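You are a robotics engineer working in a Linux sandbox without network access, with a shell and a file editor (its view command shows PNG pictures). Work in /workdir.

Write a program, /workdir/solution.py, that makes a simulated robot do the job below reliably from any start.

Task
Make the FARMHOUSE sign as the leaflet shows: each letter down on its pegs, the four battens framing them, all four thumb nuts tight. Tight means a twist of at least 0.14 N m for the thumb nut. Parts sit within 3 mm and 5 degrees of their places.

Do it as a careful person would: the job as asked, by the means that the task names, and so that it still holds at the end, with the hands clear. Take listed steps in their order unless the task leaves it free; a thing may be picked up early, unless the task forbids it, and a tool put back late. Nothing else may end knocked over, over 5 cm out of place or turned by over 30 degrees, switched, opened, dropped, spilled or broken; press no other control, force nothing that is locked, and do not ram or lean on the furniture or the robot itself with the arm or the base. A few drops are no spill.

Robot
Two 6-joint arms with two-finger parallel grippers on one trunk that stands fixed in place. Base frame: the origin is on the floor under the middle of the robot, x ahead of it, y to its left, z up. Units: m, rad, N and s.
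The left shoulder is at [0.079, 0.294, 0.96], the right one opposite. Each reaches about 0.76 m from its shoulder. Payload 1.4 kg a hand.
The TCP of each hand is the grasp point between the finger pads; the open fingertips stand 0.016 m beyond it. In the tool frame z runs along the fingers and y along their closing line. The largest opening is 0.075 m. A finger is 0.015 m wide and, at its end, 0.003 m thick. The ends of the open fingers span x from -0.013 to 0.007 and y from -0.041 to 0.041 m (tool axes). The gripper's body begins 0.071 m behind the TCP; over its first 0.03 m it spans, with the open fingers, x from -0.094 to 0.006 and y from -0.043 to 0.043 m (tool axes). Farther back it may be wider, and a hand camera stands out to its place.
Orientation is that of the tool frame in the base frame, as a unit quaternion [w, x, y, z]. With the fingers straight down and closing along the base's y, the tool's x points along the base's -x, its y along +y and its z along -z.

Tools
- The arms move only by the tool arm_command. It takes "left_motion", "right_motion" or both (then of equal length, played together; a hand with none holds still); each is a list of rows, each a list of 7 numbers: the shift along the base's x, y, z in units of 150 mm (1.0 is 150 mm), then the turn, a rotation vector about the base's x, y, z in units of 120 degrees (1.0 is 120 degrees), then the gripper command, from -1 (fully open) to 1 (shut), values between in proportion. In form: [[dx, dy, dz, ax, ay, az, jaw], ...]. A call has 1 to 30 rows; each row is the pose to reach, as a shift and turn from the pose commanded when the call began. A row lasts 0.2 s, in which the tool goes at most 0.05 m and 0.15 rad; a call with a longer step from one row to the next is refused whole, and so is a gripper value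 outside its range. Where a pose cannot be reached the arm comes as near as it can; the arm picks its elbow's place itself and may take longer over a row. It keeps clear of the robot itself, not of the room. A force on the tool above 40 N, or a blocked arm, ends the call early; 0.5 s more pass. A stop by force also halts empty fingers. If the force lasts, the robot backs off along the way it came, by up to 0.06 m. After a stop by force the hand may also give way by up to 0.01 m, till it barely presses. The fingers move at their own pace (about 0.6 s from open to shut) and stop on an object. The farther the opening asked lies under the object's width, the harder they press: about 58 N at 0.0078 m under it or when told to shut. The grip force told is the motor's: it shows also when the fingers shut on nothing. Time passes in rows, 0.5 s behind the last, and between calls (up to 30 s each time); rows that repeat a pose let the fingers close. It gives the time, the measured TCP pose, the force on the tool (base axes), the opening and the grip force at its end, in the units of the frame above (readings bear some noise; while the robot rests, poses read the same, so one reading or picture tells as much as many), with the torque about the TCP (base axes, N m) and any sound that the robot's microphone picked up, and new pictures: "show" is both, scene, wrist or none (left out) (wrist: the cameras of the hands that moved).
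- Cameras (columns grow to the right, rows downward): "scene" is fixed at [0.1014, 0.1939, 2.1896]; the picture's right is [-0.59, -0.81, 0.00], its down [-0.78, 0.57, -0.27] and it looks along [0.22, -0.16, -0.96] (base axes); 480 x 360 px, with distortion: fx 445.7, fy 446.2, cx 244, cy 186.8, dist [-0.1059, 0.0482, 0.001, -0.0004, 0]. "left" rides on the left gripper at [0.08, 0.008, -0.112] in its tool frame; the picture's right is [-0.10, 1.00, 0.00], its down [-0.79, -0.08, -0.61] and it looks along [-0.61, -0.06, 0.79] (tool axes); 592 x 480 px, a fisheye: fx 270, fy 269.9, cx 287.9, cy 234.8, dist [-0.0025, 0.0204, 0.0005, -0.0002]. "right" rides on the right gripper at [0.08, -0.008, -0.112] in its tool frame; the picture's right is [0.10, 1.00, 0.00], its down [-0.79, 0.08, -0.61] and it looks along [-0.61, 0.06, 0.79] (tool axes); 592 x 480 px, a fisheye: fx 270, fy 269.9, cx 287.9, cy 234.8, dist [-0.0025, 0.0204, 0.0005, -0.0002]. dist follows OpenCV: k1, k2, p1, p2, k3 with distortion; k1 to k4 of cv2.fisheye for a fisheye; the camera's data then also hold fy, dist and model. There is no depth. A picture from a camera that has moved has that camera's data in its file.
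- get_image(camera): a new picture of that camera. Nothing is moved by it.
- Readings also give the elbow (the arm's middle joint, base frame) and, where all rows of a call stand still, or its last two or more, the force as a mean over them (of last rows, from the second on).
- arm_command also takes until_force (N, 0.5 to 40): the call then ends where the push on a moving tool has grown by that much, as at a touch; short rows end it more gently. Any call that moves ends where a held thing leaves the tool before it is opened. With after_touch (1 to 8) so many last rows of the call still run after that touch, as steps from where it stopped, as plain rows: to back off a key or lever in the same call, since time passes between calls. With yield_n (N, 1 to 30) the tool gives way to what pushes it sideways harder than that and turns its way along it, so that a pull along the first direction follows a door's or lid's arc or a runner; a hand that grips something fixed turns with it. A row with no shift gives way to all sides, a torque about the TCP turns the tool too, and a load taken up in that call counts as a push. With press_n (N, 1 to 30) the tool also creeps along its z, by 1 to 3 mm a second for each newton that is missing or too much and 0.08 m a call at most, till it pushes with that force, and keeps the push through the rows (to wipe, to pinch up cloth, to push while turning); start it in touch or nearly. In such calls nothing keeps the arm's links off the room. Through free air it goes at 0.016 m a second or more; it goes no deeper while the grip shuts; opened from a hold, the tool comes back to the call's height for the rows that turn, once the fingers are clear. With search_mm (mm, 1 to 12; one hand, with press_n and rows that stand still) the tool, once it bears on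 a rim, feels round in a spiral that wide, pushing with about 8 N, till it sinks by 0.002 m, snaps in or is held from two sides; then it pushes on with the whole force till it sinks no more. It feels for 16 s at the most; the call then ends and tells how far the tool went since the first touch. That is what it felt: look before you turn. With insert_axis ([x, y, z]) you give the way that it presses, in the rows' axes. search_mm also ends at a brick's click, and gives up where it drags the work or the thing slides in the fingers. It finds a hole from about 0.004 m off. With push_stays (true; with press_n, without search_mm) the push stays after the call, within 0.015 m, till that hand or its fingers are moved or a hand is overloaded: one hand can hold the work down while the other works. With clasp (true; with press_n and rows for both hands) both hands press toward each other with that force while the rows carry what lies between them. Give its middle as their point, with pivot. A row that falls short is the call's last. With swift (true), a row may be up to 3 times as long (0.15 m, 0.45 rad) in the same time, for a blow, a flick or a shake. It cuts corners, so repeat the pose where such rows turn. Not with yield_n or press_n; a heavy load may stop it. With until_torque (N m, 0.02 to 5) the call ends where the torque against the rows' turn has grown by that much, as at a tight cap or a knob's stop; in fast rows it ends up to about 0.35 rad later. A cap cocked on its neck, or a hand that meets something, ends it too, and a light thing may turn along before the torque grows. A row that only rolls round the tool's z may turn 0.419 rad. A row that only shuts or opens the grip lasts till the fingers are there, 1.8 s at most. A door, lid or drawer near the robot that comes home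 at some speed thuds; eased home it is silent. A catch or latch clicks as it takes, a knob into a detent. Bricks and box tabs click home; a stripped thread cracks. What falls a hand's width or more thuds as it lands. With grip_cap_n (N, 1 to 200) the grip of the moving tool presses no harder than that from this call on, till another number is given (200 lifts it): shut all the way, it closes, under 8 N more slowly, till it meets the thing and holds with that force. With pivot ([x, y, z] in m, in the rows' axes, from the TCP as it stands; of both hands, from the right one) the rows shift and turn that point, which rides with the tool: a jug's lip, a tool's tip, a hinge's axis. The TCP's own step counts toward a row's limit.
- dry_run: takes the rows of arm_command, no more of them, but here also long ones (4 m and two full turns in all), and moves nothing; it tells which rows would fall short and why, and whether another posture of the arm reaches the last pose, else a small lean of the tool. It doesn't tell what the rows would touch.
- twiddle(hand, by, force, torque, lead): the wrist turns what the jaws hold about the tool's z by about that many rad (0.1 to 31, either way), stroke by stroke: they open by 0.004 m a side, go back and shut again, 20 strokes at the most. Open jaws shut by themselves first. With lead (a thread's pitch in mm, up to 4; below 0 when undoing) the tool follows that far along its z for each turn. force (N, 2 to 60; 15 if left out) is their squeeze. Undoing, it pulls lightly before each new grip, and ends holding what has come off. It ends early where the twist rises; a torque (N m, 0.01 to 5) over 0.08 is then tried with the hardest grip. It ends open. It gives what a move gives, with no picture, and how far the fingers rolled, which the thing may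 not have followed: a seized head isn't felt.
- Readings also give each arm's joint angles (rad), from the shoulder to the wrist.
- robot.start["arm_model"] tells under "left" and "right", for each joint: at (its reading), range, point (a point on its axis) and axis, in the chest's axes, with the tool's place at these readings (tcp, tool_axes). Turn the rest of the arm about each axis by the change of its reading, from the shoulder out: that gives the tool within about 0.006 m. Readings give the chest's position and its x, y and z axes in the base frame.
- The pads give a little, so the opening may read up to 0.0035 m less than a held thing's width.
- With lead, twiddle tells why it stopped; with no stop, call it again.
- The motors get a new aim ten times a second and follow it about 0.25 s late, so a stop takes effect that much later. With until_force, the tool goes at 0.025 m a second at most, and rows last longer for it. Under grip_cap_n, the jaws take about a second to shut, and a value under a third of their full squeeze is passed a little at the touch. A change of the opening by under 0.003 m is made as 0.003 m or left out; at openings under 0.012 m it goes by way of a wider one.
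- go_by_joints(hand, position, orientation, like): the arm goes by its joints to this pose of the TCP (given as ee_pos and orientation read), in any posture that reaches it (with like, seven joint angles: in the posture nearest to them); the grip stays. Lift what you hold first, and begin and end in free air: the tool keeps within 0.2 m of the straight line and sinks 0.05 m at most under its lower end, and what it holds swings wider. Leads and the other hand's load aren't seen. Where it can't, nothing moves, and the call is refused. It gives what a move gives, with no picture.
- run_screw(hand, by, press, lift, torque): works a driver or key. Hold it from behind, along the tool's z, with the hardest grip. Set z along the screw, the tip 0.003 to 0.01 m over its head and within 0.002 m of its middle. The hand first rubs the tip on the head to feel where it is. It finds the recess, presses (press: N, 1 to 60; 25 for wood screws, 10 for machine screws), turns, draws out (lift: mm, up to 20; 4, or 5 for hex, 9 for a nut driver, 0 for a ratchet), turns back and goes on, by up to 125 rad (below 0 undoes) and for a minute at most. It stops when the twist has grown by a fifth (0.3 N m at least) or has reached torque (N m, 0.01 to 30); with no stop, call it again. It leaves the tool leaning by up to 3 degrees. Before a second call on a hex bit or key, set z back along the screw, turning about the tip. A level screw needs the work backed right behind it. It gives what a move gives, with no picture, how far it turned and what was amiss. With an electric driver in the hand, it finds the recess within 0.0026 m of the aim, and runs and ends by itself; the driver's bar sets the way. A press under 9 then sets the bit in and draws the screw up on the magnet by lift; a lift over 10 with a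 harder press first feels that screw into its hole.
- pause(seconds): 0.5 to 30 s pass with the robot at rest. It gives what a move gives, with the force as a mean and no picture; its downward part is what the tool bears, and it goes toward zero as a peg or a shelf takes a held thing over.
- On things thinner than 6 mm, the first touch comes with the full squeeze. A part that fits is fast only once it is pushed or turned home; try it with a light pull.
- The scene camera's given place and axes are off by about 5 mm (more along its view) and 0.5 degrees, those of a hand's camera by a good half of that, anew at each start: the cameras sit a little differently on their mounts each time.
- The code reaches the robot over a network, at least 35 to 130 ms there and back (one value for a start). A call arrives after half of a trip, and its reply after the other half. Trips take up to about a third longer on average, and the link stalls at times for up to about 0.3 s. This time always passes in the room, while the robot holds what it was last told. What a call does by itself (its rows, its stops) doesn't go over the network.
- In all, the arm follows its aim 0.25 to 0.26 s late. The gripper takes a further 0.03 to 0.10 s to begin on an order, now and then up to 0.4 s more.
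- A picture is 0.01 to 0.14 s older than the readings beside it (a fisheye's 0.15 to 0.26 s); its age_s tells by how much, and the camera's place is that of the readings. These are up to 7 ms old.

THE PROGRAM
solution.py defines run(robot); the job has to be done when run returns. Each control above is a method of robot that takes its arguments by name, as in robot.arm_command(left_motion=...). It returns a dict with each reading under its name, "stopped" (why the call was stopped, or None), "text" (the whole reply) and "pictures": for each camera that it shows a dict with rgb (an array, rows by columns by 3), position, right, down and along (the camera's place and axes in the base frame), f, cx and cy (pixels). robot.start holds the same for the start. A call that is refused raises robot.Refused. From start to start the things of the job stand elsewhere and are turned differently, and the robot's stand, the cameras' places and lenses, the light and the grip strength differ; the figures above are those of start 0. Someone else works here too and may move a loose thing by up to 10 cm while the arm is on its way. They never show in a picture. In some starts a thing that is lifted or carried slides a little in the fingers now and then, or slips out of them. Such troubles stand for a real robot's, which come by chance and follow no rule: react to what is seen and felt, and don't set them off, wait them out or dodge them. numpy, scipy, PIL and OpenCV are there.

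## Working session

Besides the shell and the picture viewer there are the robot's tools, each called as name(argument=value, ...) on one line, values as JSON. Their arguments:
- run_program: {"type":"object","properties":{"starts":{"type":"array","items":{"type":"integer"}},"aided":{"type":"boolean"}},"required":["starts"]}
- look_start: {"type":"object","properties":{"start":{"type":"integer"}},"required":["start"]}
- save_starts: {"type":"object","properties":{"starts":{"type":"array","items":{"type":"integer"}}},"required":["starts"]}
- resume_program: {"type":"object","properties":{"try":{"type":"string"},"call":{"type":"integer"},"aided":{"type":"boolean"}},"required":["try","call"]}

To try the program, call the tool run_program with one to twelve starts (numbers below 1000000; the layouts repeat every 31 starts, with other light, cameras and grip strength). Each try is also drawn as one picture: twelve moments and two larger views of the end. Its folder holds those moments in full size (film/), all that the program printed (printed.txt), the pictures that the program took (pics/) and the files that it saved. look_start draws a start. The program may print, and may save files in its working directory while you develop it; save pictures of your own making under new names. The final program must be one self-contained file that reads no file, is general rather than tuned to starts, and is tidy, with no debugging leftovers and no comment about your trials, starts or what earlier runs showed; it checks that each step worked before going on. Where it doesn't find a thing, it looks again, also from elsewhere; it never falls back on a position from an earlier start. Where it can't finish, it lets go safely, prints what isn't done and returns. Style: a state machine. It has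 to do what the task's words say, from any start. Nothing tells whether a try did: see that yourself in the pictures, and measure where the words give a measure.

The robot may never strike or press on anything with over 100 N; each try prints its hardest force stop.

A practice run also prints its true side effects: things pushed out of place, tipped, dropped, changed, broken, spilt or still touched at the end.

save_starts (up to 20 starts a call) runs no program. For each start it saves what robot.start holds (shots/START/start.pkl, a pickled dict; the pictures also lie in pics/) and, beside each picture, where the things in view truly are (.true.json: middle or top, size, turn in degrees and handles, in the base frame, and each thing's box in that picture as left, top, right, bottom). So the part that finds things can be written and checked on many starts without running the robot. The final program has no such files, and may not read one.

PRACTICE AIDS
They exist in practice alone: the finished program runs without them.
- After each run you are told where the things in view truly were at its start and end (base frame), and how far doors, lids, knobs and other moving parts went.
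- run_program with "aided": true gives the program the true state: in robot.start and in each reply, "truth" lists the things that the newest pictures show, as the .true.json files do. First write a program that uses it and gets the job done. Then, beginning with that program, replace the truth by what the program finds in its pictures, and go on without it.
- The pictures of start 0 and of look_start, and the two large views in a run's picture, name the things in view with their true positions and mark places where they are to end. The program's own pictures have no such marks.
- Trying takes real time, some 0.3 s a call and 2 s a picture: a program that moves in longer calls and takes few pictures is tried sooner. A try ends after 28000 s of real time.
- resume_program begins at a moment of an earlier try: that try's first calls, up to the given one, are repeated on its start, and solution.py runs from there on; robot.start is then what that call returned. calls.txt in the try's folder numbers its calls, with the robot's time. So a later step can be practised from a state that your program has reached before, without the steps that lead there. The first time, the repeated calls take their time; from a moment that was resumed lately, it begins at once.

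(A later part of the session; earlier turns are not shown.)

```bash
cd /workdir; wc -l src/*.py; cat src/p1_geometry.py src/p5_robot.py
```

```text
   144 src/p1_geometry.py
   343 src/p2_shapes.py
   169 src/p3_view.py
   273 src/p4_find.py
   347 src/p5_robot.py
   539 src/p6_plan.py
   188 src/p7_cell.py
   599 src/p8_job.py
  2602 total
"""Builds the FARMHOUSE sign: nine letters, two short battens, two long battens, four thumb nuts.

Every part is found in the hand cameras' pictures, measured again in the fingers and steered onto
its pegs or studs against the board as the same picture shows it. Lengths are in metres and angles
in radians; the shapes of the parts are written in millimetres.
"""
import cv2
import numpy as np
from numpy.linalg import norm

MM = 0.001
DEG = np.pi / 180
UP = np.array([0.0, 0.0, 1.0])
SIDES = ("left", "right")


# ---------------------------------------------------------------- rigid motions

def turn(vector):
    return cv2.Rodrigues(np.asarray(vector, float))[0]


def turn_vector(R):
    w = np.array([R[2, 1] - R[1, 2], R[0, 2] - R[2, 0], R[1, 0] - R[0, 1]]) / 2
    sine, cosine = norm(w), (np.trace(R) - 1) / 2
    if cosine < -0.99:
        return cv2.Rodrigues(R)[0].ravel()
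    return w * (np.arctan2(sine, cosine) / sine if sine > 1e-12 else 1.0)


def frame(R=None, at=None):
    M = np.eye(4)
    if R is not None:
        M[:3, :3] = R
    if at is not None:
        M[:3, 3] = at
    return M


def shift(x=0.0, y=0.0, z=0.0):
    return frame(at=(x, y, z))


def flat(x, y, z, yaw):
    return frame(turn(UP * yaw), (x, y, z))


def small(d):
    """The motion for six numbers: a shift and a turn vector."""
    return frame(turn(d[3:6]), d[:3])


def six(M):
    return np.r_[M[:3, 3], turn_vector(M[:3, :3])]


def inverse(M):
    return frame(M[:3, :3].T, -M[:3, :3].T @ M[:3, 3])


def apply(M, points):
    return np.asarray(points) @ M[:3, :3].T + M[:3, 3]


def between(A, B, share):
    R = turn(share * turn_vector(B[:3, :3] @ A[:3, :3].T)) @ A[:3, :3]
    return frame(R, A[:3, 3] + share * (B[:3, 3] - A[:3, 3]))


def yaw_of(M):
    return np.arctan2(M[1, 0], M[0, 0])


def tilt_of(M):
    return np.arccos(np.clip(M[2, 2], -1, 1))


def wrap(angle):
    return (angle + np.pi) % (2 * np.pi) - np.pi


def unit(v):
    return v / (norm(v, axis=-1, keepdims=True) + 1e-12)


def spiral(count):
    """Level points that cover the plane evenly, from the middle outward."""
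    return np.sqrt(count) * np.array([np.cos(2.4 * count), np.sin(2.4 * count), 0])


def quaternion(R):
    v = turn_vector(R)
    return [float(a) for a in np.r_[np.cos(norm(v) / 2), unit(v) * np.sin(norm(v) / 2)]]


# ---------------------------------------------------------------- the arm's links

DOWN = np.diag([-1.0, 1.0, -1.0])
JOINT_AXES = np.array([[0, 0, 1], [0, 1, 0], [0, 1, 0], [0, 1, 0], [1, 0, 0], [0, 0, 1]], float)
JOINT_POINTS = np.array([[60, 0, 0], [80, 0, 0], [80, 0, 264], [325, 0, 324], [325, 0, 250], [325, 0, 250]]) * MM
TOOL_AT_ZERO = frame(DOWN, np.array([281, 0, 83.7]) * MM)
SHOULDER = {"left": np.array([0, 0.3, 0.96]), "right": np.array([0, -0.3, 0.96])}
UPPER_ARM, FOREARM, WRIST = 0.264, np.hypot(0.245, 0.06), 0.074
ELBOW_STRAIGHT = -np.arctan2(0.245, 0.06)
JOINT_LOW = np.array([-1.9, -1.0, ELBOW_STRAIGHT + 0.3, -177.5 * DEG, -87.5 * DEG, -117.5 * DEG])
JOINT_HIGH = np.array([1.9, 1.9, 1.3, -2.5 * DEG, 87.5 * DEG, 117.5 * DEG])


def forward(side, q, with_jacobian=False):
    M = frame(at=SHOULDER[side])
    axes, points = [], []
    for axis, point, angle in zip(JOINT_AXES, JOINT_POINTS, q):
        axes.append(M[:3, :3] @ axis)
        points.append(apply(M, point))
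        R = turn(axis * angle)
        M = M @ frame(R, point - R @ point)
    M = M @ TOOL_AT_ZERO
    if not with_jacobian:
        return M
    return M, np.vstack([np.cross(axes, M[:3, 3] - np.array(points)).T, np.transpose(axes)])


def backward(side, M):
    """The joint angles of a tool pose, elbow up; beyond its reach the arm is taken as stretched."""
    R = M[:3, :3] @ DOWN
    wrist = M[:3, 3] - SHOULDER[side] + R @ (JOINT_POINTS[5] - TOOL_AT_ZERO[:3, 3]) - JOINT_POINTS[0]
    swing = np.arctan2(wrist[1], wrist[0])
    Q = turn(-swing * UP) @ R
    pitch = np.arctan2(Q[0, 2], Q[2, 2])
    x = np.hypot(wrist[0], wrist[1]) - 0.02 + WRIST * np.sin(pitch)
    z = wrist[2] + WRIST * np.cos(pitch)
    a, b = UPPER_ARM, FOREARM
    d = np.clip(np.hypot(x, z), 0.05, a + b - 1e-9)
    shoulder = np.arctan2(x, z) - np.arccos((a * a + d * d - b * b) / (2 * a * d))
    elbow = np.pi - np.arccos((a * a + b * b - d * d) / (2 * a * b)) + ELBOW_STRAIGHT
    return np.array([swing, shoulder, elbow, pitch - shoulder - elbow,
                     -np.arcsin(np.clip(Q[1, 2], -1, 1)), np.arctan2(Q[1, 0], Q[1, 1])])


def pointing(yaw, pitch=0.0, lean=0.0):
    """Fingers down, the camera looking toward yaw; pitch lifts the fingers that way, lean sideways."""
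    return turn(UP * yaw) @ turn([0, -pitch, 0]) @ turn([lean, 0, 0]) @ DOWN


# ---------------------------------------------------------------- where the arms truly are

PLAY = np.array([6, 29, 15, 21, 18, 14]) * 1e-3
SAG = np.array([0, 5, 3, -1, 0, 0]) * 1e-3
BACKLASH = np.array([3.2, 2, 0.5, 3, 3.4, 3.2]) * 1e-3
FLEX = np.array([0, 45, 0, 94, 88, 0]) * 1e-3
STIFFNESS = np.array([80, 80, 80, 10, 10, 10.0])
MODEL_DOUBT = np.diag(np.square([0.8 * MM] * 3 + [0.003] * 3))
FULL_OPENING = 0.075


class Calibration:
    """A Kalman filter over the board's pose and, for each arm, the errors of its readings.

    An arm has six numbers each for joint offsets, the tool's seat, backlash and flex.
    """

    def __init__(self):
        arm = np.r_[np.zeros(12), BACKLASH, FLEX]
        doubt = np.r_[[0.02] * 3, [0.06] * 3, [1.5 * MM] * 3, [0.006] * 3, [0.001] * 6, [0.02] * 6]
        self.state = np.r_[0.45, 0, 0.748, -np.pi / 2, arm, arm]
        self.covariance = np.diag(np.square(np.r_[0.2, 0.2, 0.01, 0.3, doubt, doubt]))

    @staticmethod
    def place(side):
        start = 4 + 24 * SIDES.index(side)
        return slice(start, start + 24)

    @property
    def board(self):
        return flat(*self.state[:4])

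    @staticmethod
    def weight_levers(side, q):
        M, J = forward(side, q, True)
        centre = M[:3, :3] @ [-0.044, 0, -0.1]
        return -(J[:3] + np.cross(J[3:].T, centre).T)[2]

    def terms(self, side):
        return self.state[self.place(side)].reshape(4, 6)

    def true_joints(self, side, q, way):
        offsets, _, backlash, flex = self.terms(side)
        return q + offsets - backlash * way + flex * self.weight_levers(side, q + offsets)

    def read_joints(self, side, q, way):
        offsets, _, backlash, flex = self.terms(side)
        return q - offsets + backlash * way - flex * self.weight_levers(side, q)

    def predict(self, side, q, way):
        """The tool's pose, and how its pose against the board changes with the state."""
        true = self.true_joints(side, q, way)
        M, J = forward(side, true, True)
        M = M @ small(self.terms(side)[1])
        to_tool = np.kron(np.eye(2), M[:3, :3].T)
        J = to_tool @ J
        H = np.zeros((6, len(self.state)))
        H[:3, :3] = -M[:3, :3].T
        H[:, 3] = -to_tool @ np.r_[np.cross(UP, M[:3, 3] - self.state[:3]), UP]
        H[:, self.place(side)] = np.c_[J, np.eye(6), -J * way, J * self.weight_levers(side, true)]
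        return M, H

    def doubt(self, side, q, way):
        H = self.predict(side, q, way)[1]
        return H @ self.covariance @ H.T + MODEL_DOUBT

    def loosen_board(self, amount):
        self.covariance[[0, 1, 3], [0, 1, 3]] += np.square([amount, amount, amount / 0.3])

    def update(self, side, q, way, on_board, information):
        """Takes in the tool's pose as it was seen in the board's frame."""
        noise = np.linalg.inv(information + np.eye(6)) + MODEL_DOUBT
        before = self.state.copy()
        for _ in range(3):
            M, H = self.predict(side, q, way)
            surprise = six(inverse(M) @ self.board @ on_board) + H @ (self.state - before)
            gain = self.covariance @ H.T @ np.linalg.inv(H @ self.covariance @ H.T + noise)
            self.state = before + gain @ surprise
        self.covariance -= gain @ H @ self.covariance
        self.covariance = (self.covariance + self.covariance.T) / 2
        drifting = np.arange(6) + self.place(side).start
        self.covariance[drifting, drifting] += 0.0002 ** 2
        self.loosen_board(0.05 * MM)


class Arm:
    """One arm. Friction holds each joint back by its play, so commands lead the joint by as much."""

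    def __init__(self, side, calibration, reply):
        self.side, self.calibration = side, calibration
        self.outward = -1 if side == "left" else 1
        self.mount, self.gains = None, None
        self.play = {1: PLAY - SAG, -1: PLAY + SAG}
        self.read(reply)
        self.command = self.q.copy()
        self.jaw = -1.0
        self.in_step = False
        self.refused = []

    def read(self, reply):
        q = np.array(reply[self.side + "_joint angles"])[[0, 1, 3, 4, 5, 6]] - np.array([0, 0, 1, 1, 1, 0]) * np.pi / 2
        self.q = q * ([-1, 1, 1, 1, 1, 1] if self.side == "left" else [1, 1, 1, 1, -1, -1])
        self.opening = reply[self.side + "_opening"]
        self.twist = reply[self.side + "_moment"][2]

    @property
    def way(self):
        return np.tanh(2 * (self.command - self.q) / PLAY)

    @property
    def joints(self):
        return self.calibration.true_joints(self.side, self.q, self.way)

    @property
    def seat(self):
        return small(self.calibration.terms(self.side)[1])

    @property
    def tool(self):
        return self.tool_at(self.joints)

    def tool_at(self, joints):
        """The tool's pose in the board's frame."""
        return inverse(self.calibration.board) @ forward(self.side, joints) @ self.seat

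    def joints_for(self, tool):
        return backward(self.side, self.calibration.board @ tool @ inverse(self.seat))

    def offset(self, point):
        """The level way from the arm's first axis to a point, in the board's frame."""
        return (point - apply(inverse(self.calibration.board), SHOULDER[self.side] + JOINT_POINTS[0])) * [1, 1, 0]

    def within_reach(self, tool):
        """The pose, drawn toward the shoulder as far as the elbow needs."""
        for _ in range(20):
            if self.joints_for(tool)[2] > JOINT_LOW[2] - 0.05:
                break
            tool = shift(*(-2 * MM * unit(self.offset(tool[:3, 3])))) @ tool
        return tool

    def room(self, joints):
        """How far the joints keep from their ends, in radians."""
        q = joints - self.calibration.terms(self.side)[0]
        return min((q - JOINT_LOW - PLAY).min(), (JOINT_HIGH - PLAY - q).min())

    def plays(self, joints):
        """The leads that move the joints up and down; the shoulder's grow with the arm's reach."""
        load = np.array([1, 1 - 0.36 * joints[2], 1, 1, 1, 1])
        return self.play[1] * load, -self.play[-1] * load

    @property
    def slack(self):
        """The command under which the arm neither moves nor pushes."""
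        return self.q + np.mean(self.plays(self.q), 0)

    def commands_for(self, path, push=None, bearing=None):
        """Commands that take the true joints along a path; push is a force to add at its end, bearing one all along."""
        aim, command, commands = self.joints, self.command.copy(), []
        travel = np.abs(path - aim).max(0)
        up, down = self.plays(aim)
        present = np.clip(self.command - self.q, 1.4 * down, 1.4 * up) * (travel < 0.02)
        resting = (travel <= 0.001) & ((np.arange(6) == 2) | (push is not None))
        command = np.where(resting, self.slack, command)
        self.last_way = np.zeros(6)
        for joints in path:
            way = np.sign(joints - aim) * (np.abs(joints - aim) > 0.001)
            up, down = self.plays(joints)
            lead = np.where(way > 0, np.maximum(up, present), np.minimum(down, present))
            command = np.where(way != 0, self.calibration.read_joints(self.side, joints, way) + lead, command)
            aim = np.where(way != 0, joints, aim)
            self.last_way = np.where(way != 0, way, self.last_way)
            commands.append(command)
        if push is not None:
            commands += [command + share * self.strain(np.r_[push, 0, 0, 0]) for share in (0.33, 0.67, 1)]
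        if bearing is not None:
            strain = self.strain(np.r_[bearing, 0, 0, 0])
            commands = [self.command + share * strain for share in (0.33, 0.67, 1, 1)] + list(commands + strain)
        return list(np.clip(commands, JOINT_LOW - [0, 0, 0.15, 0, 0, 0], JOINT_HIGH))

    def strain(self, wrench):
        """What a force and a torque at the tool, in the board's axes, add to the joints' commands."""
        return self.rates(self.tool[:3, 3]).T @ wrench / STIFFNESS

    def rates(self, point):
        """How a point that rides with the tool shifts and turns for each joint, in the board's axes."""
        M, J = forward(self.side, self.joints, True)
        board = self.calibration.board
        lever = apply(board, point) - M[:3, 3]
        return np.kron(np.eye(2), board[:3, :3].T) @ np.r_[J[:3] + np.cross(J[3:].T, lever).T, J[3:]]

    def line(self, start, goal, step=0.012):
        """The true joint angles along a straight move of the tool."""
        size = max(norm(goal[:3, 3] - start[:3, 3]), 0.3 * norm(six(inverse(start) @ goal)[3:]))
        return [self.joints_for(between(start, goal, share)) for share in np.linspace(0, 1, int(size / step) + 2)[1:]]

    def learn_play(self, before):
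        for way, lead in zip((1, -1), self.plays(self.q)):
            sure = (self.last_way == way) & (way * (self.q - before) > 0.004)
            ratio = np.clip((self.command - self.q) / lead, 0.4, 1.6)
            self.play[way] = np.where(sure, self.play[way] * (0.9 + 0.1 * ratio), self.play[way])


class Trouble(Exception):
    """A step did not work."""


class Body:
    """The robot: moves the arms along paths of true joint angles and takes pictures."""

    def __init__(self, robot):
        self.robot = robot
        self.calibration = Calibration()
        self.arms = {side: Arm(side, self.calibration, robot.start) for side in SIDES}

    def read(self, reply):
        for arm in self.arms.values():
            arm.read(reply)
        return reply

    def take_command(self, arm):
        """Rows count from the commanded pose, which only a move by joints states outright."""
        M = forward(arm.side, np.clip(arm.q, JOINT_LOW, JOINT_HIGH))
        for rise in (0.01, 0.04):
            goal = shift(z=rise) @ M
            try:
                self.robot.go_by_joints(hand=arm.side, position=goal[:3, 3].tolist(), orientation=quaternion(goal[:3, :3]))
            except self.robot.Refused:
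                continue
            arm.command, arm.in_step = backward(arm.side, goal), True
            break
        self.read(self.robot.pause(seconds=0.5))

    @staticmethod
    def rows(arm, commands, jaw):
        origin = forward(arm.side, arm.command)
        poses = [forward(arm.side, command) for command in commands]
        return [[*((M[:3, 3] - origin[:3, 3]) / 0.15).tolist(),
                 *(turn_vector(M[:3, :3] @ origin[:3, :3].T) / (120 * DEG)).tolist(), float(jaw)] for M in poses]

    def send(self, commands, **options):
        """Plays equally long lists of joint commands, by arm."""
        steps = {arm: [arm.command] for arm in commands}
        for index in range(len(next(iter(commands.values())))):
            size = 0
            for arm, own in commands.items():
                A, B = forward(arm.side, steps[arm][-1]), forward(arm.side, own[index])
                size = max(size, norm(B[:3, 3] - A[:3, 3]) / 0.045, norm(six(inverse(A) @ B)[3:]) / 0.135)
            for arm, own in commands.items():
                steps[arm] += list(np.linspace(steps[arm][-1], own[index], int(size) + 2)[1:])
        for first in range(1, len(next(iter(steps.values()))), 22):
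            batch = {arm: own[first:first + 22] for arm, own in steps.items()}
            self.play({arm: self.rows(arm, own, arm.jaw) for arm, own in batch.items()},
                      {arm: own[-1] for arm, own in batch.items()}, **options)

    def play(self, rows, ends, **options):
        """Plays rows, by arm, that end at the given joint commands. A stop resets the commands of both arms."""
        reply = self.read(self.robot.arm_command(**{arm.side + "_motion": own for arm, own in rows.items()}, **options))
        if reply["stopped"] or "short" in reply["text"]:
            for arm in self.arms.values():
                arm.command, arm.in_step = arm.q.copy(), False
            raise Trouble("the move ended early: " + (reply["stopped"] or "out of reach"))
        for arm, end in ends.items():
            arm.command = end

    def follow(self, paths, push=None, bearing=None, free=True):
        """Takes arms along paths of true joint angles, together, and lets them come to rest."""
        for arm, path in paths.items():
            if path[-1][2] < ELBOW_STRAIGHT + 0.01:
                raise Trouble("the way is out of reach")
            if not arm.in_step:
                self.take_command(arm)
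        before = {arm: arm.q for arm in paths}
        commands = {arm: arm.commands_for(path, push, bearing) for arm, path in paths.items()}
        length = max(map(len, commands.values())) + 2
        self.send({arm: own + own[-1:] * (length - len(own)) for arm, own in commands.items()})
        if free and push is None and bearing is None:
            for arm in paths:
                arm.learn_play(before[arm])

    def move(self, goals, step=0.012, **options):
        """Moves tools, by arm, straight to their poses."""
        starts = {arm: arm.tool for arm in goals}
        goals = {arm: arm.within_reach(goal) for arm, goal in goals.items()}
        size = max(max(norm(goals[arm][:3, 3] - M[:3, 3]), 0.3 * norm(six(inverse(M) @ goals[arm])[3:]))
                   for arm, M in starts.items())
        shares = np.linspace(0, 1, int(size / step) + 2)[1:]
        self.follow({arm: [arm.joints_for(between(M, goals[arm], share)) for share in shares]
                     for arm, M in starts.items()}, **options)

    def settle(self, goals, tolerance):
        """Moves tools to their poses, again where the readings show them off."""
        for _ in range(3):
            self.move(goals, 0.007)
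            goals = {arm: goal for arm, goal in goals.items() if norm(arm.tool[:3, 3] - goal[:3, 3]) > tolerance}
            if not goals:
                break

    def stir(self, arm, force, twist):
        """Lets a tool that bears on something push once round sideways, and twist to and fro."""
        wrenches = [np.r_[force * np.cos(angle), force * np.sin(angle), 0, 0, 0, twist * np.sin(2 * angle + force)]
                    for angle in np.arange(0, 391, 30) * DEG] + [np.zeros(6)]
        self.send({arm: [arm.command + arm.strain(wrench) for wrench in wrenches]})

    def stroke(self, arm, path, opening, squeeze):
        """Opens the fingers, swings along a path of true joint angles, grips and swings back."""
        commands = arm.commands_for(np.array(path + path[-2::-1]))
        out, back = commands[:len(path)], commands[len(path):]
        rows = (self.rows(arm, [arm.command] + out + out[-1:], 1 - 2 * opening / FULL_OPENING)
                + self.rows(arm, out[-1:] + back + back[-1:], 1.0))
        arm.jaw = 1.0
        self.play({arm: rows}, {arm: back[-1]}, swift=True, grip_cap_n=squeeze)

    def allows(self, arm, tool):
        """Whether the robot would go to a pose without meeting itself; notes a pose that it would not."""
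        joints = arm.joints_for(tool)
        commands = np.linspace(arm.command, self.calibration.read_joints(arm.side, joints, 0), 6)[1:]
        reply = self.robot.dry_run(**{arm.side + "_motion": self.rows(arm, commands, arm.jaw)})
        short = "5" in reply.get(arm.side + " hand would fall short", "").split("(")[0]
        if short:
            arm.refused.append(joints)
        return not short

    def relax(self, arms):
        """Takes the push out of arms, so that they stay where they are when the fingers let go."""
        self.send({arm: [arm.slack] * 2 for arm in arms})

    def jaws(self, openings, squeeze=200):
        for arm, opening in openings.items():
            arm.jaw = float(np.clip(1 - 2 * opening / FULL_OPENING, -1, 1))
        self.send({arm: [arm.command] * 3 for arm in openings}, grip_cap_n=squeeze)

    def look(self, arm):
        picture = self.robot.get_image(camera=arm.side)["pictures"][arm.side]
        if arm.mount is None:
            self.find_fingers(arm, picture)
        return View(picture, arm.tool, arm.mount, arm.opening, np.ones(3) if arm.gains is None else arm.gains)

    @staticmethod
    def find_fingers(arm, picture):
        """Takes the camera's place on the hand from the outline of the fingers."""
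        mount = nominal_mount(arm.side)
        view = View(picture, np.eye(4), mount, arm.opening, np.ones(3))
        prior = np.diag(1 / np.square([5 * MM] * 3 + [1e-5] * 3))
        fit = view.align(finger_edges(arm.opening), inverse(mount), prior, (14, 8, 4, 2, 2))
        arm.mount = inverse(fit.pose) if fit.share > 0.6 else mount
```

```bash
cd /workdir; cat src/p6_plan.py
```

```text
# ---------------------------------------------------------------- the table and what lies on it

BOARD_SOLID = (BOARD, shift(z=MAT_Z / 2))
PINS = [(PIN, frame(at=foot)) for foot in PEGS] + [(STUD, frame(at=foot)) for foot in STUDS]
PLACES = {LETTERS[name]: [letter_place(name)] for name in WORD}
PLACES[SHORT] = [flat(side * STUD_X * MM, 0, SHORT.height / 2, np.pi / 2) for side in (-1, 1)]
PLACES[LONG] = [shift(0, side * STUD_Y * MM, LONG.height / 2) for side in (-1, 1)]
PLACES[NUT] = [frame(at=foot + UP * (LONG.height + NUT.height / 2)) for foot in STUDS]
LEAFLET_X, LEAFLET_Y, WALL_X = 0.29, 0.2, 0.6
STEPS = ("letter", "short batten", "long batten", "nut")


def gap_to(solids, points):
    """The least distance of points from (shape, pose) solids, up to 30 mm."""
    least = 30 * MM
    low, high = points.min(0), points.max(0)
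    for shape, pose in solids:
        centre = pose[:3, 3]
        if norm(centre - np.clip(centre, low, high)) < shape.radius + shape.height + least:
            least = min(least, shape.gap((points - centre) @ pose[:3, :3]).min())
    return least


def height_above_ground(points):
    return min(points[:, 2].min() - TABLE_Z, gap_to([BOARD_SOLID, (MAT, MAT_PLACE)], points))


def on_table(shape, pose):
    """Whether a part could lie there; the pictures on the leaflet are no parts."""
    x, y, z = pose[:3, 3]
    on_leaflet = abs(x) < LEAFLET_X - 0.05 and y > (LEAFLET_Y if shape.kind == "letter" else LEAFLET_Y + 0.08)
    highest = 50 * MM if abs(x) < 0.33 and abs(y) < 0.1 else 10 * MM
    return abs(x) < 0.62 and -0.21 < y < 0.42 and TABLE_Z - 8 * MM < z < highest and not on_leaflet


class Part:
    """A part of the kit: its pose in the board's frame, if known, and the place it has been put on.

    For a nut, laid_axis is its axis as it was last let go, and rounds counts how often it has been found tight.
    """

    def __init__(self, shape):
        self.shape = shape
        self.pose, self.merit, self.place = None, 0.0, None
        self.last_seen = None
        self.failures = 0
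        self.inspected, self.laid_axis, self.rounds = False, np.zeros(3), 0

    def forget(self):
        if self.pose is not None:
            self.last_seen = self.pose[:3, 3]
        self.pose, self.merit, self.place = None, 0.0, None
        self.inspected, self.laid_axis, self.rounds = False, np.zeros(3), 0

    def covers(self, shape, pose):
        """Whether another thing at that pose would be this one, seen again."""
        offset = pose[:3, 3] - self.pose[:3, 3]
        return ((norm(offset[:2]) < 20 * MM and (abs(offset[2]) < 11 * MM or shape is self.shape))
                or self.shape.gap(apply(inverse(self.pose), pose[:3, 3])) < 5 * MM
                or shape.gap(apply(inverse(pose), self.pose[:3, 3])) < 5 * MM)


class Lost(Trouble):
    """A part is not where it should be."""

    def __init__(self, part):
        super().__init__(f"the {part.shape.name} does not show where it should be")
        part.forget()


class Table:
    """What is known of the parts."""

    def __init__(self):
        self.parts = [Part(shape) for shape, places in PLACES.items() for _ in places]

    def solids(self, but=None):
        return [(part.shape, part.pose) for part in self.parts if part.pose is not None and part is not but]

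    def landmarks(self):
        return [(part.shape, part.pose) for part in self.parts if part.place is not None and part.shape is not NUT]

    def missing(self):
        return [part for part in self.parts if part.pose is None]

    def open_parts(self):
        """The parts of the first step that is not done."""
        for kind in STEPS:
            parts = [part for part in self.parts if part.shape.kind == kind and part.place is None]
            if parts:
                return parts
        return []

    def free_places(self, shape):
        return [place for place in PLACES[shape] if not any(part.place is place for part in self.parts)]

    def note(self, shape, fit):
        """Takes in a sighting, unless a better one contradicts it."""
        rivals = [part for part in self.parts if part.pose is not None and part.covers(shape, fit.pose)]
        if not on_table(shape, fit.pose) or any(part.place is not None or part.merit >= fit.merit for part in rivals):
            return
        loose = [part for part in self.parts if part.shape is shape and part.place is None]
        own = min(loose, key=lambda part: (part not in rivals, part.merit), default=None)
        if own is not None and own.merit < fit.merit:
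            for part in rivals:
                part.forget()
            own.pose, own.merit, own.inspected = fit.pose, fit.merit, False

    def search(self, view, around, reach, floor=MAT_Z):
        """Looks in a picture for the kinds of parts that are missing or doubtful."""
        wanted = {part.shape for part in self.parts if part.place is None
                  and (part.pose is None or (part.shape.kind == "letter" and part.merit < 0.6 * part.shape.size))}
        names = [name for name in WORD if LETTERS[name] in wanted]
        found = [(LETTERS[name], fit) for name, fit in find_letters(view, names, floor, around, reach)] if names else []
        if SHORT in wanted:
            found += [(SHORT, fit) for fit in find_battens(view, SHORT, floor, around, reach + 0.05, np.arange(0, 180, 4) * DEG)]
        if LONG in wanted:
            found += [(LONG, fit) for fit in find_battens(view, LONG, floor, around, 0.35, np.arange(-21, 21.1, 1.5) * DEG)]
        if NUT in wanted:
            found += [(NUT, fit) for fit in find_nuts(view, floor, around, reach + 0.05)]
        for shape, fit in sorted(found, key=lambda pair: -pair[1].merit):
            if fit.share > 0.75:
                fit.pose = resting(shape, fit.pose, view.eye)
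                self.note(shape, fit)


# ---------------------------------------------------------------- planning holds and moves

PAD, KNOB = np.array([0, 0, 10 * MM]), np.array([-3 * MM, 0, 10 * MM])
HOVER = 35 * MM
GIVE = 4 * MM
BATTEN_LEANS = np.array([0, 6, -6, 12, -12, 18, -18, 24, -24, 30, -30, 36, -36]) * DEG
FAR_NUT_LEANS = np.array([0, 25, -25, 35, -35, 45, -45, 55, -55]) * DEG
PITCHES = np.array([10, 0, 20, 30, 40, -12]) * DEG
SCREWING_PITCHES, NUT_YAW = np.array([10, 20]) * DEG, 125 * DEG
FETCHING_PITCHES = np.array([-33, -22, -6, 10, 24, 36, 47]) * DEG
FARTHEST_NUT, LONGEST_PULL = 0.73, 0.075
RELEASE_TILTS = np.array([0, 14, 24, 54, 100, 106, 180]) * DEG
NUT_STOPS = [(x, y) for x in (-0.372, 0.372) for y in np.arange(-0.11, 0.12, 0.055)]
NUT_STOPS += [(x, y) for x in np.arange(-0.21, 0.22, 0.07) for y in (-0.12, 0.12)]


def hand_outline():
    """Points on one finger, with the jaws shut, and on the hand's body and camera."""
    finger = []
    for z in (16, 12, 8, 4, 0, -6, -12, -20, -28, -38, -47, -56):
        thickness = np.interp(z, FINGER_BACK[::-1, 2], FINGER_BACK[::-1, 1])
        far = np.interp(z, [-56, *FINGER_PAD[:0:-1, 2]], [-71, *FINGER_PAD[:0:-1, 0]]) - 1
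        finger += [(x, y, z) for x in np.linspace(far, 6.5, int((6.5 - far) / (4 if z > -10 else 8)) + 2)
                   for y in (0, thickness)]
    body = [(x, y, -60) for x in np.linspace(-94, 10, 11) for y in np.linspace(-46, 46, 9)]
    camera = [(x, y, z) for x in (68, 94) for y in (-21, 0, 21) for z in (-99, -123)]
    return np.array(finger) * MM, np.array(body + camera) * MM


FINGER_POINTS, BODY_POINTS = hand_outline()
WRIST_POINTS = np.array([(-44, 0, -166), (-44, 0, -240)]) * MM


def over_the_wall(tool):
    """How much too near the hand or the wrist comes to the wall at the table's right end."""
    return max(apply(tool, BODY_POINTS)[:, 0].max() + 15 * MM, apply(tool, WRIST_POINTS)[:, 0].max() + 90 * MM) - WALL_X


def hand_points(opening):
    finger = FINGER_POINTS + [0, opening / 2, 0]
    return np.vstack([finger, finger * [1, -1, 1], BODY_POINTS])


def hand_gap(part, solids, points):
    """The room around a hand's points. A nut may sit deeper or shallower than planned, so the body needs more."""
    gap = gap_to(solids, points)
    return min(gap, gap_to(solids, points[-len(BODY_POINTS):]) - 6 * MM) if part.shape is NUT else gap


def reach_cost(arm, tool):
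    """How awkward a pose is for an arm; infinite where it is out of reach or too near the trunk."""
    joints = arm.joints_for(tool)
    room = arm.room(joints)
    body = apply(tool, BODY_POINTS)
    ahead, aside, _ = apply(arm.calibration.board, body).T
    inward = aside * arm.outward
    near = ahead[inward > -0.25].min(initial=1)
    if (room < 0.01 or inward.max() > 0.24 or near < 0.14 or over_the_wall(tool) > 0
            or any(np.abs(joints - other).max() < 0.12 for other in arm.refused)):
        return np.inf
    x, y, z = tool[:3, 3]
    front = np.maximum(LEAFLET_Y, (z < 0.06) * (y + 0.01 - np.maximum(np.sign(x) * (x - body[:, 0]) - 0.03, 0)))
    leaflet = (body[:, 1] - front - 0.2 * body[:, 2])[np.abs(body[:, 0]) < LEAFLET_X + 0.06 * (z < 0.06)].max(initial=0)
    stretch, fold = max(-20 * DEG - joints[2], 0), max(joints[2] - 45 * DEG, 0)
    return 8 * max(0.2 - room, 0) + stretch + 4 * stretch ** 2 + 6 * fold + 60 * (max(0.175 - near, 0) + leaflet)


def pose_cost(arm, tool):
    """The reach cost of a pose together with the way up from it."""
    cost = reach_cost(arm, tool)
    return cost if np.isinf(cost) else max(cost, reach_cost(arm, shift(z=HOVER) @ tool))


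class Hold:
    """A way to hold a part: the tool in the part's frame as it comes to grip, and once it has gripped.

    A pressed hold is taken with the fingertips on the ground. The spares are by how much the jaws may come wider.
    """

    def __init__(self, coming, tool, width, cost, spares, pressed):
        self.coming, self.tool, self.width, self.cost, self.pressed = coming, tool, width, cost, pressed
        self.openings = [min(width + spare * MM, FULL_OPENING) for spare in spares]
        self.opening = self.openings[0]


def tips_down(R, middle, floor, opening):
    """The tool, turned by R, with its pads around a vertical line and its fingertips just over a floor."""
    tool = frame(R, middle - R @ PAD)
    return shift(z=floor + 2 * MM - apply(tool, hand_points(opening)[:-len(BODY_POINTS)])[:, 2].min()) @ tool


def holds_on(shape, grips, lean):
    """Holds on a flat part; a batten that is taken with a lean turns square to the pads as they close."""
    pressed = abs(lean) > 15 * DEG
    spares = (28, 16) if pressed else (16, 11, 7)
    for rank, (x, y, closing, width) in enumerate(grips):
        for flip in (0, 180):
            for pitch in PITCHES:
                R, low = pointing((closing - 90 + flip) * DEG, pitch), -shape.height / 2
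                for rise in (0,) if pressed else (0, 3 * MM):
                    height = low + rise + (9.5 + 6.5 * abs(np.sin(pitch)) - 6 * (1 - np.cos(pitch))) * MM
                    middle = np.array([x * MM, y * MM, height])
                    tool, leaning = frame(R, middle - R @ PAD), turn([lean, 0, 0]) @ R
                    coming = frame(leaning, middle + UP * 12 * MM * abs(np.sin(lean)) - leaning @ PAD)
                    if pressed:
                        coming = tips_down(leaning, middle, low, (width + spares[0]) * MM)
                    cost = 0.2 * rank + 1.5 * abs(pitch - 8 * DEG) + 6 * abs(lean) + rise / (3 * MM)
                    yield Hold(coming, tool, width * MM, cost, spares, pressed)


def holds_on_nut(pose, pitches, lean=0.0):
    """Holds on a nut's knob; a lean lays the hand flatter, for reach. The gripped nut's y runs from pad to pad."""
    axis, centre = pose[:3, 2], pose[:3, 3]
    floor, heading = centre[2] + (NUT.rim @ pose[2, :3]).min(), np.arctan2(axis[1], axis[0])
    for yaw in heading + np.arange(0, 360, 15) * DEG:
        across = pointing(yaw)[:, 1]
        skew = axis @ across
        if abs(skew) < 0.6:
            square = unit(axis - skew * across)
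            gripped = frame(np.c_[np.cross(across, square), across, square], centre)
            for pitch in pitches:
                R = turn(lean * np.cross(across, UP)) @ pointing(yaw, pitch)
                middle = centre + axis * 1.5 * MM + pointing(yaw, pitch)[:, 2] * 3 * MM
                middle -= (skew * 1.5 * MM + np.tan(lean) * 6 * MM) * across
                coming, closed = (tips_down(R, middle, floor, NUT.WIDTH + spare) for spare in (16 * MM, 0))
                cost = abs(pitch - SCREWING_PITCHES[0]) + 6 * abs(skew) + 3 * abs(lean)
                cost += 8 * max(pitch - 45 * DEG, -25 * DEG - pitch, 0)
                tool = inverse(gripped) @ shift(z=-2 * MM) @ closed
                yield Hold(inverse(pose) @ coming, tool, NUT.WIDTH, cost, (16,), True)


class Plan:
    """Which arms take a part by which holds, and where to; place is None for a stop on the way."""

    def __init__(self, part, holds, goal, place, cost):
        self.part, self.holds, self.goal, self.place, self.cost = part, holds, goal, place, cost


class Planner:
    def __init__(self, table, arms):
        self.table, self.arms = table, arms
        self.tried = []

    def obstacles(self, part, pose):
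        return self.table.solids(but=part) + PINS + ([BOARD_SOLID] if pose[2, 3] < 5 * MM else [])

    def pick_cost(self, arm, part, pose, hold):
        """The cost of taking a part with a hold; sets the hold's opening to what leaves most room."""
        tool = pose @ hold.coming
        cost = pose_cost(arm, tool)
        if np.isinf(cost):
            return cost
        solids, best = self.obstacles(part, pose) + [(part.shape, pose)], -1
        for opening in hold.openings:
            points = apply(tool, hand_points(opening))
            gap = hand_gap(part, solids, points) if height_above_ground(points) > 1.5 * MM else -1
            if gap > best:
                best, hold.opening = gap, opening
            if best > 5 * MM:
                break
        tried = sum(side == arm.side and norm(six(inverse(other) @ tool) * [1, 1, 1, 0.1, 0.1, 0.1]) < 0.02
                    for side, other in self.tried)
        return cost + hold.cost + 2 * tried + max(6 - best / MM, 0) ** 2 / 6 if best > 1 * MM else np.inf

    def put_cost(self, arm, part, goal, tool_in_part, width, give=0.0):
        """The cost of putting a held part down; give is how far the fingertips may reach below the ground."""
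        tool = shift(z=GIVE * (part.shape is NUT and goal[2, 3] > LONG.height)) @ goal @ tool_in_part
        points = apply(tool, hand_points(width + 5 * MM))
        if points[-len(BODY_POINTS):, 2].min() < MAT_Z + 6 * MM:
            return np.inf
        cost = pose_cost(arm, tool)
        if np.isinf(cost):
            return cost
        gap = hand_gap(part, self.obstacles(part, goal), points)
        if gap < 0.5 * MM or height_above_ground(points + UP * give) < 0.5 * MM:
            return np.inf
        return cost + max(4 - gap / MM, 0) ** 2 / 6

    def picks(self, part, pose, pitches=SCREWING_PITCHES):
        """For each team of arms, the holds that each of them can get, cheapest first."""
        shape = part.shape
        for team in [self.arms] if shape is LONG else [[arm] for arm in self.arms]:
            far = pitches is FETCHING_PITCHES and part.failures > 3 and 0.65 < norm(team[0].offset(pose[:3, 3])) < 0.78
            for lean in BATTEN_LEANS if isinstance(shape, Batten) else FAR_NUT_LEANS if far else [0]:
                options = {}
                for arm in team:
                    holds = (holds_on_nut(pose, pitches[-2:] if far else pitches, lean) if shape is NUT
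                             else self.holds(arm, shape, pose, lean))
                    costs = [(self.pick_cost(arm, part, pose, hold), hold) for hold in holds]
                    options[arm] = sorted((pair for pair in costs if np.isfinite(pair[0])), key=lambda pair: pair[0])
                if all(options.values()):
                    yield options
                    if max(own[0][0] for own in options.values()) < 0.6:
                        break

    @staticmethod
    def holds(arm, shape, pose, lean):
        """The holds on a flat part; on a long batten, those at the arm's own end that look outward."""
        if shape is not LONG:
            return holds_on(shape, shape.grips, lean)
        grips = [grip for grip in shape.grips if grip[0] * pose[0, 0] * arm.outward > 0]
        return [hold for hold in holds_on(shape, grips, lean) if hold.tool[0, 0] * hold.tool[0, 3] > 0]

    def best(self, part, picks, goals):
        """The cheapest plan that takes a part to one of the (goal, place) pairs, or None."""
        best = None
        for options in picks:
            for goal, place in goals:
                holds, total = {}, 0.0
                for arm, own in options.items():
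                    least = np.inf
                    for cost, hold in own:
                        if cost < least:
                            cost += self.put_cost(arm, part, goal, hold.tool, hold.width, GIVE * hold.pressed)
                            if cost < least:
                                least, holds[arm] = cost, hold
                    total += least / len(options)
                if np.isfinite(total) and (best is None or total < best.cost):
                    best = Plan(part, holds, goal, place, total)
        return best

    def goals(self, shape):
        """The (goal, place) pairs of a shape; the far long batten goes on first."""
        places = self.table.free_places(shape)
        turns = (NUT_YAW,) if shape is NUT else (0, np.pi) if shape.symmetric else (0,)
        return [(place @ flat(0, 0, 0, yaw), place) for place in (places[-1:] if shape is LONG else places) for yaw in turns]

    def direct(self, part, pose):
        if part.shape is NUT and tilt_of(pose) > 20 * DEG:
            return None
        return self.best(part, list(self.picks(part, pose)), self.goals(part.shape))

    def stops(self, part):
        """Free poses on the mat for a part, those nearest to where it belongs first."""
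        shape = part.shape
        spots = [(x, -0.118) for x in np.arange(-0.36, 0.361, 0.02)]
        spots += [(side * 0.365, y) for side in (-1, 1) for y in np.arange(-0.1, 0.11, 0.025)]
        homes = np.array([place[:2, 3] for place in self.table.free_places(shape)] or [part.pose[:2, 3]])
        spots.sort(key=lambda spot: norm(homes - spot, axis=1).min() + 0.3 * norm(part.pose[:2, 3] - spot))
        solids = self.table.solids(but=part) + [BOARD_SOLID]
        rim = shape.rim * [1, 1, 0]
        for x, y in spots:
            poses = [flat(x, y, MAT_Z + shape.height / 2, yaw) for yaw in np.arange(0, 360, 30) * DEG]
            poses = [pose for pose in poses if gap_to(solids, apply(pose, rim)) > 13 * MM
                     and (np.abs(apply(inverse(MAT_PLACE) @ pose, rim)[:, :2]) < MAT.outline.max(0) + 4 * MM).all()]
            if poses:
                yield poses

    def by_way_of_a_stop(self, part):
        """A plan that first lays a part down where it can be taken better, or None."""
        picks, best = list(self.picks(part, part.pose)), None
        if not picks:
            return None
        for count, poses in enumerate(self.stops(part)):
            for pose in poses:
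                first = self.best(part, picks, [(pose, None)])
                second = first and (best is None or first.cost < best.cost) and self.direct(part, pose)
                if second and (best is None or first.cost + second.cost < best.cost):
                    first.cost += second.cost
                    best = first
            if best and count >= 1:
                break
        return best

    def onward_cost(self, part, spot, upright):
        """How well a nut could go on from a stop: to a stud if it stands upright, else by another turn."""
        pose = lying(NUT, np.eye(3), np.r_[spot, 0])
        if gap_to(self.table.solids(but=part), pose[None, :3, 3]) < 29 * MM:
            return np.inf
        if not upright:
            return 15 * min(abs(norm(arm.offset(pose[:3, 3])) - 0.38) for arm in self.arms) + 2 * (abs(spot[0]) < 0.3)
        onward = self.direct(part, pose)
        homes = [norm(place[:2, 3] - spot) for place in self.table.free_places(NUT)]
        return onward.cost if onward else 5 + 10 * min(homes, default=0)

    def nut_stop(self, part):
        """A plan that lays a nut on a stop, as nearly upright as one move can turn it, or None."""
        picks = []
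        for options in self.picks(part, part.pose, FETCHING_PITCHES):
            (arm, own), = options.items()
            by_angle = {round(np.arctan2(*hold.tool[[0, 2], 2]) / (5 * DEG)): (cost, hold) for cost, hold in own[::-1]}
            picks.append({arm: sorted(by_angle.values(), key=lambda pair: pair[0])})
        picks = sorted(picks, key=lambda options: min(own[0][0] for own in options.values()))[:2]
        best, onward = None, {}
        for tilt in RELEASE_TILTS[RELEASE_TILTS < tilt_of(part.pose) + 20 * DEG]:
            upright = tilt < 30 * DEG
            turns = [turn(UP * yaw) @ turn([0, way * tilt, 0]) for yaw in np.arange(0, 360, 30) * DEG for way in (1, -1)]
            for spot in NUT_STOPS:
                plan = self.best(part, picks, [(lying(NUT, R, np.r_[spot, 0]), None) for R in turns])
                if plan and (not best or plan.cost + 3 * tilt < best.cost):
                    if (spot, upright) not in onward:
                        onward[spot, upright] = self.onward_cost(part, spot, upright)
                    plan.cost += 3 * tilt + 4 * (not upright) + onward[spot, upright]
                    best = plan if plan.cost < (best.cost if best else np.inf) else best
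        return best

    def plan(self, part):
        direct = self.direct(part, part.pose)
        if direct and (direct.cost < 3 or part.shape is LONG):
            return direct
        other = self.nut_stop(part) if part.shape is NUT else self.by_way_of_a_stop(part)
        return other if other and (not direct or other.cost + 1.5 < direct.cost) else direct

    def fetch_cost(self, part, spot):
        """The cost of the best hold on a nut that would stand at a spot."""
        if min(norm(arm.offset(spot)) for arm in self.arms) > FARTHEST_NUT:
            return np.inf
        picks = self.picks(part, lying(NUT, np.eye(3), spot), FETCHING_PITCHES)
        return min((own[0][0] for options in picks for own in options.values()), default=np.inf)

    def pull_nut(self, part):
        """For a nut out of reach: by arm, a tool that is hooked over the nut, and a way nearer; else None."""
        top = part.pose[:3, 3] + UP * NUT.height / 2
        if top[1] < MAT_EDGE or np.isfinite(self.fetch_cost(part, top)):
            return None
        arm = min(self.arms, key=lambda arm: norm(arm.offset(top)))
        away = unit(arm.offset(top))
        ways = [np.array([x, y, 0]) for x in np.arange(-0.12, 0.121, 0.03)
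                for y in {max(back, MAT_EDGE + 20 * MM - top[1]) for back in (-0.03, -0.06, -0.09)}]

        def cost_of(way):
            ends = [min(self.fetch_cost(part, top + way + (aside, 4 * MM, 0)), 9) for aside in (-12 * MM, 12 * MM)]
            return np.mean(ends) + 20 * norm(way) + 20 * way @ away

        way = min((way for way in ways if norm(way) > 10 * MM), key=cost_of)
        if way @ away > -10 * MM and cost_of(way) >= 9:
            return None
        return self.hooks(part, {arm: (top, way * min(LONGEST_PULL / norm(way), 1))}, 17 * MM, 42 * DEG)

    def pull_batten(self, part):
        """The same for a long batten. One that lies behind the mat comes as far as the mat's edge."""
        nearest = MAT_EDGE + 3 * MM if part.pose[1, 3] > MAT_EDGE + 5 * MM else 0.1
        tops = {arm: apply(part.pose, (0.22 * arm.outward * np.sign(part.pose[0, 0]), 0, LONG.height / 2)) for arm in self.arms}
        ways = {arm: (top, np.array([0, np.clip(nearest - top[1], -LONGEST_PULL, 0), 0])) for arm, top in tops.items()}
        way = min((way for _, way in ways.values()), key=lambda way: way[1])
        swept = np.vstack([apply(shift(*(share * way)) @ part.pose, LONG.rim) for share in (0.5, 1)])
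        if norm(way) < 20 * MM or gap_to(self.table.solids(but=part), swept) < 5 * MM:
            return None
        return self.hooks(part, ways, 20 * MM, 24 * DEG)

    def hooks(self, part, ways, beyond, steepest):
        """For each arm's point on a part and way to go, the best pose with the fingertips behind that point."""
        pull = {}
        for arm, (top, way) in ways.items():
            away, least = arm.offset(top), np.inf
            for yaw in np.arctan2(away[1], away[0]) + np.arange(-45, 46, 15) * DEG:
                for pitch in np.arange(steepest, 67 * DEG, 3 * DEG):
                    for roll in np.array([-90, -75, 75, 90]) * DEG:
                        R = pointing(yaw, pitch) @ turn(UP * roll)
                        tool = frame(R, top + unit(R[:, 2] * [1, 1, 0]) * beyond - R[:, 2] * 16 * MM)
                        stroke = [shift(*(share * way - UP * 3 * MM)) @ tool for share in (0, 1)]
                        cost = max(pose_cost(arm, pose) for pose in stroke) + 6 * pitch + abs(np.cos(roll))
                        cost += 3 * norm(unit(R[:, 2] * [1, 1, 0]) + unit(way))
                        if cost < least:
                            points = np.vstack([apply(pose, hand_points(0)) for pose in stroke])
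                            if min(height_above_ground(points), gap_to(self.obstacles(part, part.pose), points)) > 3 * MM:
                                pull[arm], least = (tool, way), cost
        return pull if len(pull) == len(ways) else None

    @staticmethod
    def swing(arm, place, grasp, height, until=None):
        """True joint angles that turn a hand about a stud, from as far clockwise as it gets to the other end."""
        def tool(yaw):
            turned = place @ flat(0, 0, 0, yaw) @ grasp
            return shift(z=height - turned[2, 3]) @ turned

        def reached(yaw):
            return arm.room(arm.joints_for(tool(yaw))) > 0.17 and np.isfinite(reach_cost(arm, tool(yaw)))

        ends = [NUT_YAW, NUT_YAW]
        for end, step in ((0, -4 * DEG), (1, 4 * DEG)):
            while reached(ends[end] + step):
                ends[end] += step
        low, high = ends[0], ends[1] if until is None else until
        return [arm.joints_for(tool(yaw)) for yaw in np.linspace(low, high, int((high - low) / 0.38) + 2)]

    def stroke(self, arm, part):
        """The swing of a hand that turns a nut on its stud; the farther that is, the more the fingers are pitched."""
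        pitch = np.interp(norm(arm.offset(part.place[:3, 3])), (0.45, 0.53), (10 * DEG, 26 * DEG))
        knob = KNOB + ((0, -2.5, 2)[part.failures % 3] * MM, 0, 0)
        return self.swing(arm, part.place, frame(pointing(0, pitch)) @ frame(at=-knob), LONG.height + 20 * MM)

    def side_view(self, part, sights):
        """An arm and a pose from which a nut shows from the side, unlike the earlier sights; or None."""
        pose, best, least = lying(NUT, np.eye(3), part.pose[:3, 3]), None, np.inf
        for hold in holds_on_nut(pose, FETCHING_PITCHES):
            tool = shift(z=HOVER) @ pose @ hold.coming
            sight = unit(apply(tool, nominal_mount("left")[:3, 3]) - pose[:3, 3])
            apart = min([norm(sight - other) for other in sights] + [1.0])
            cost = 6 * (1 - apart) + (2 if sights else 6) * abs(np.arccos(sight[2]) - 62 * DEG)
            if cost < least and gap_to(self.table.solids() + PINS, apply(tool, hand_points(hold.opening))) > 8 * MM:
                for arm in self.arms:
                    if cost + reach_cost(arm, tool) < least:
                        best, least = (arm, tool), cost + reach_cost(arm, tool)
        return best

    @staticmethod
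    def viewpoint(arm, spot, distance, yaw=None):
        """A pose from which the arm's camera sees a spot well, or None."""
        sight = np.array([-np.sin(20 * DEG), 0, np.cos(20 * DEG)])
        best, least = None, np.inf
        for own in np.arange(0, 360, 30) * DEG:
            for pitch in np.array([-25, -10, 5, 20, 35]) * DEG:
                R = pointing(own, pitch)
                for stretch in (1, 1.25, 1.55):
                    tool = frame(R, spot - R @ (stretch * distance * sight + nominal_mount(arm.side)[:3, 3]))
                    cost = abs(pitch + 10 * DEG) + 2 * (stretch - 1)
                    cost += 0.3 * abs(arm.joints_for(tool)[5]) if yaw is None else abs(wrap(own - yaw))
                    if cost < least and apply(tool, hand_points(FULL_OPENING))[:, 2].min() > 55 * MM:
                        cost += reach_cost(arm, tool)
                        if cost < least:
                            best, least = tool, cost
        return best
```

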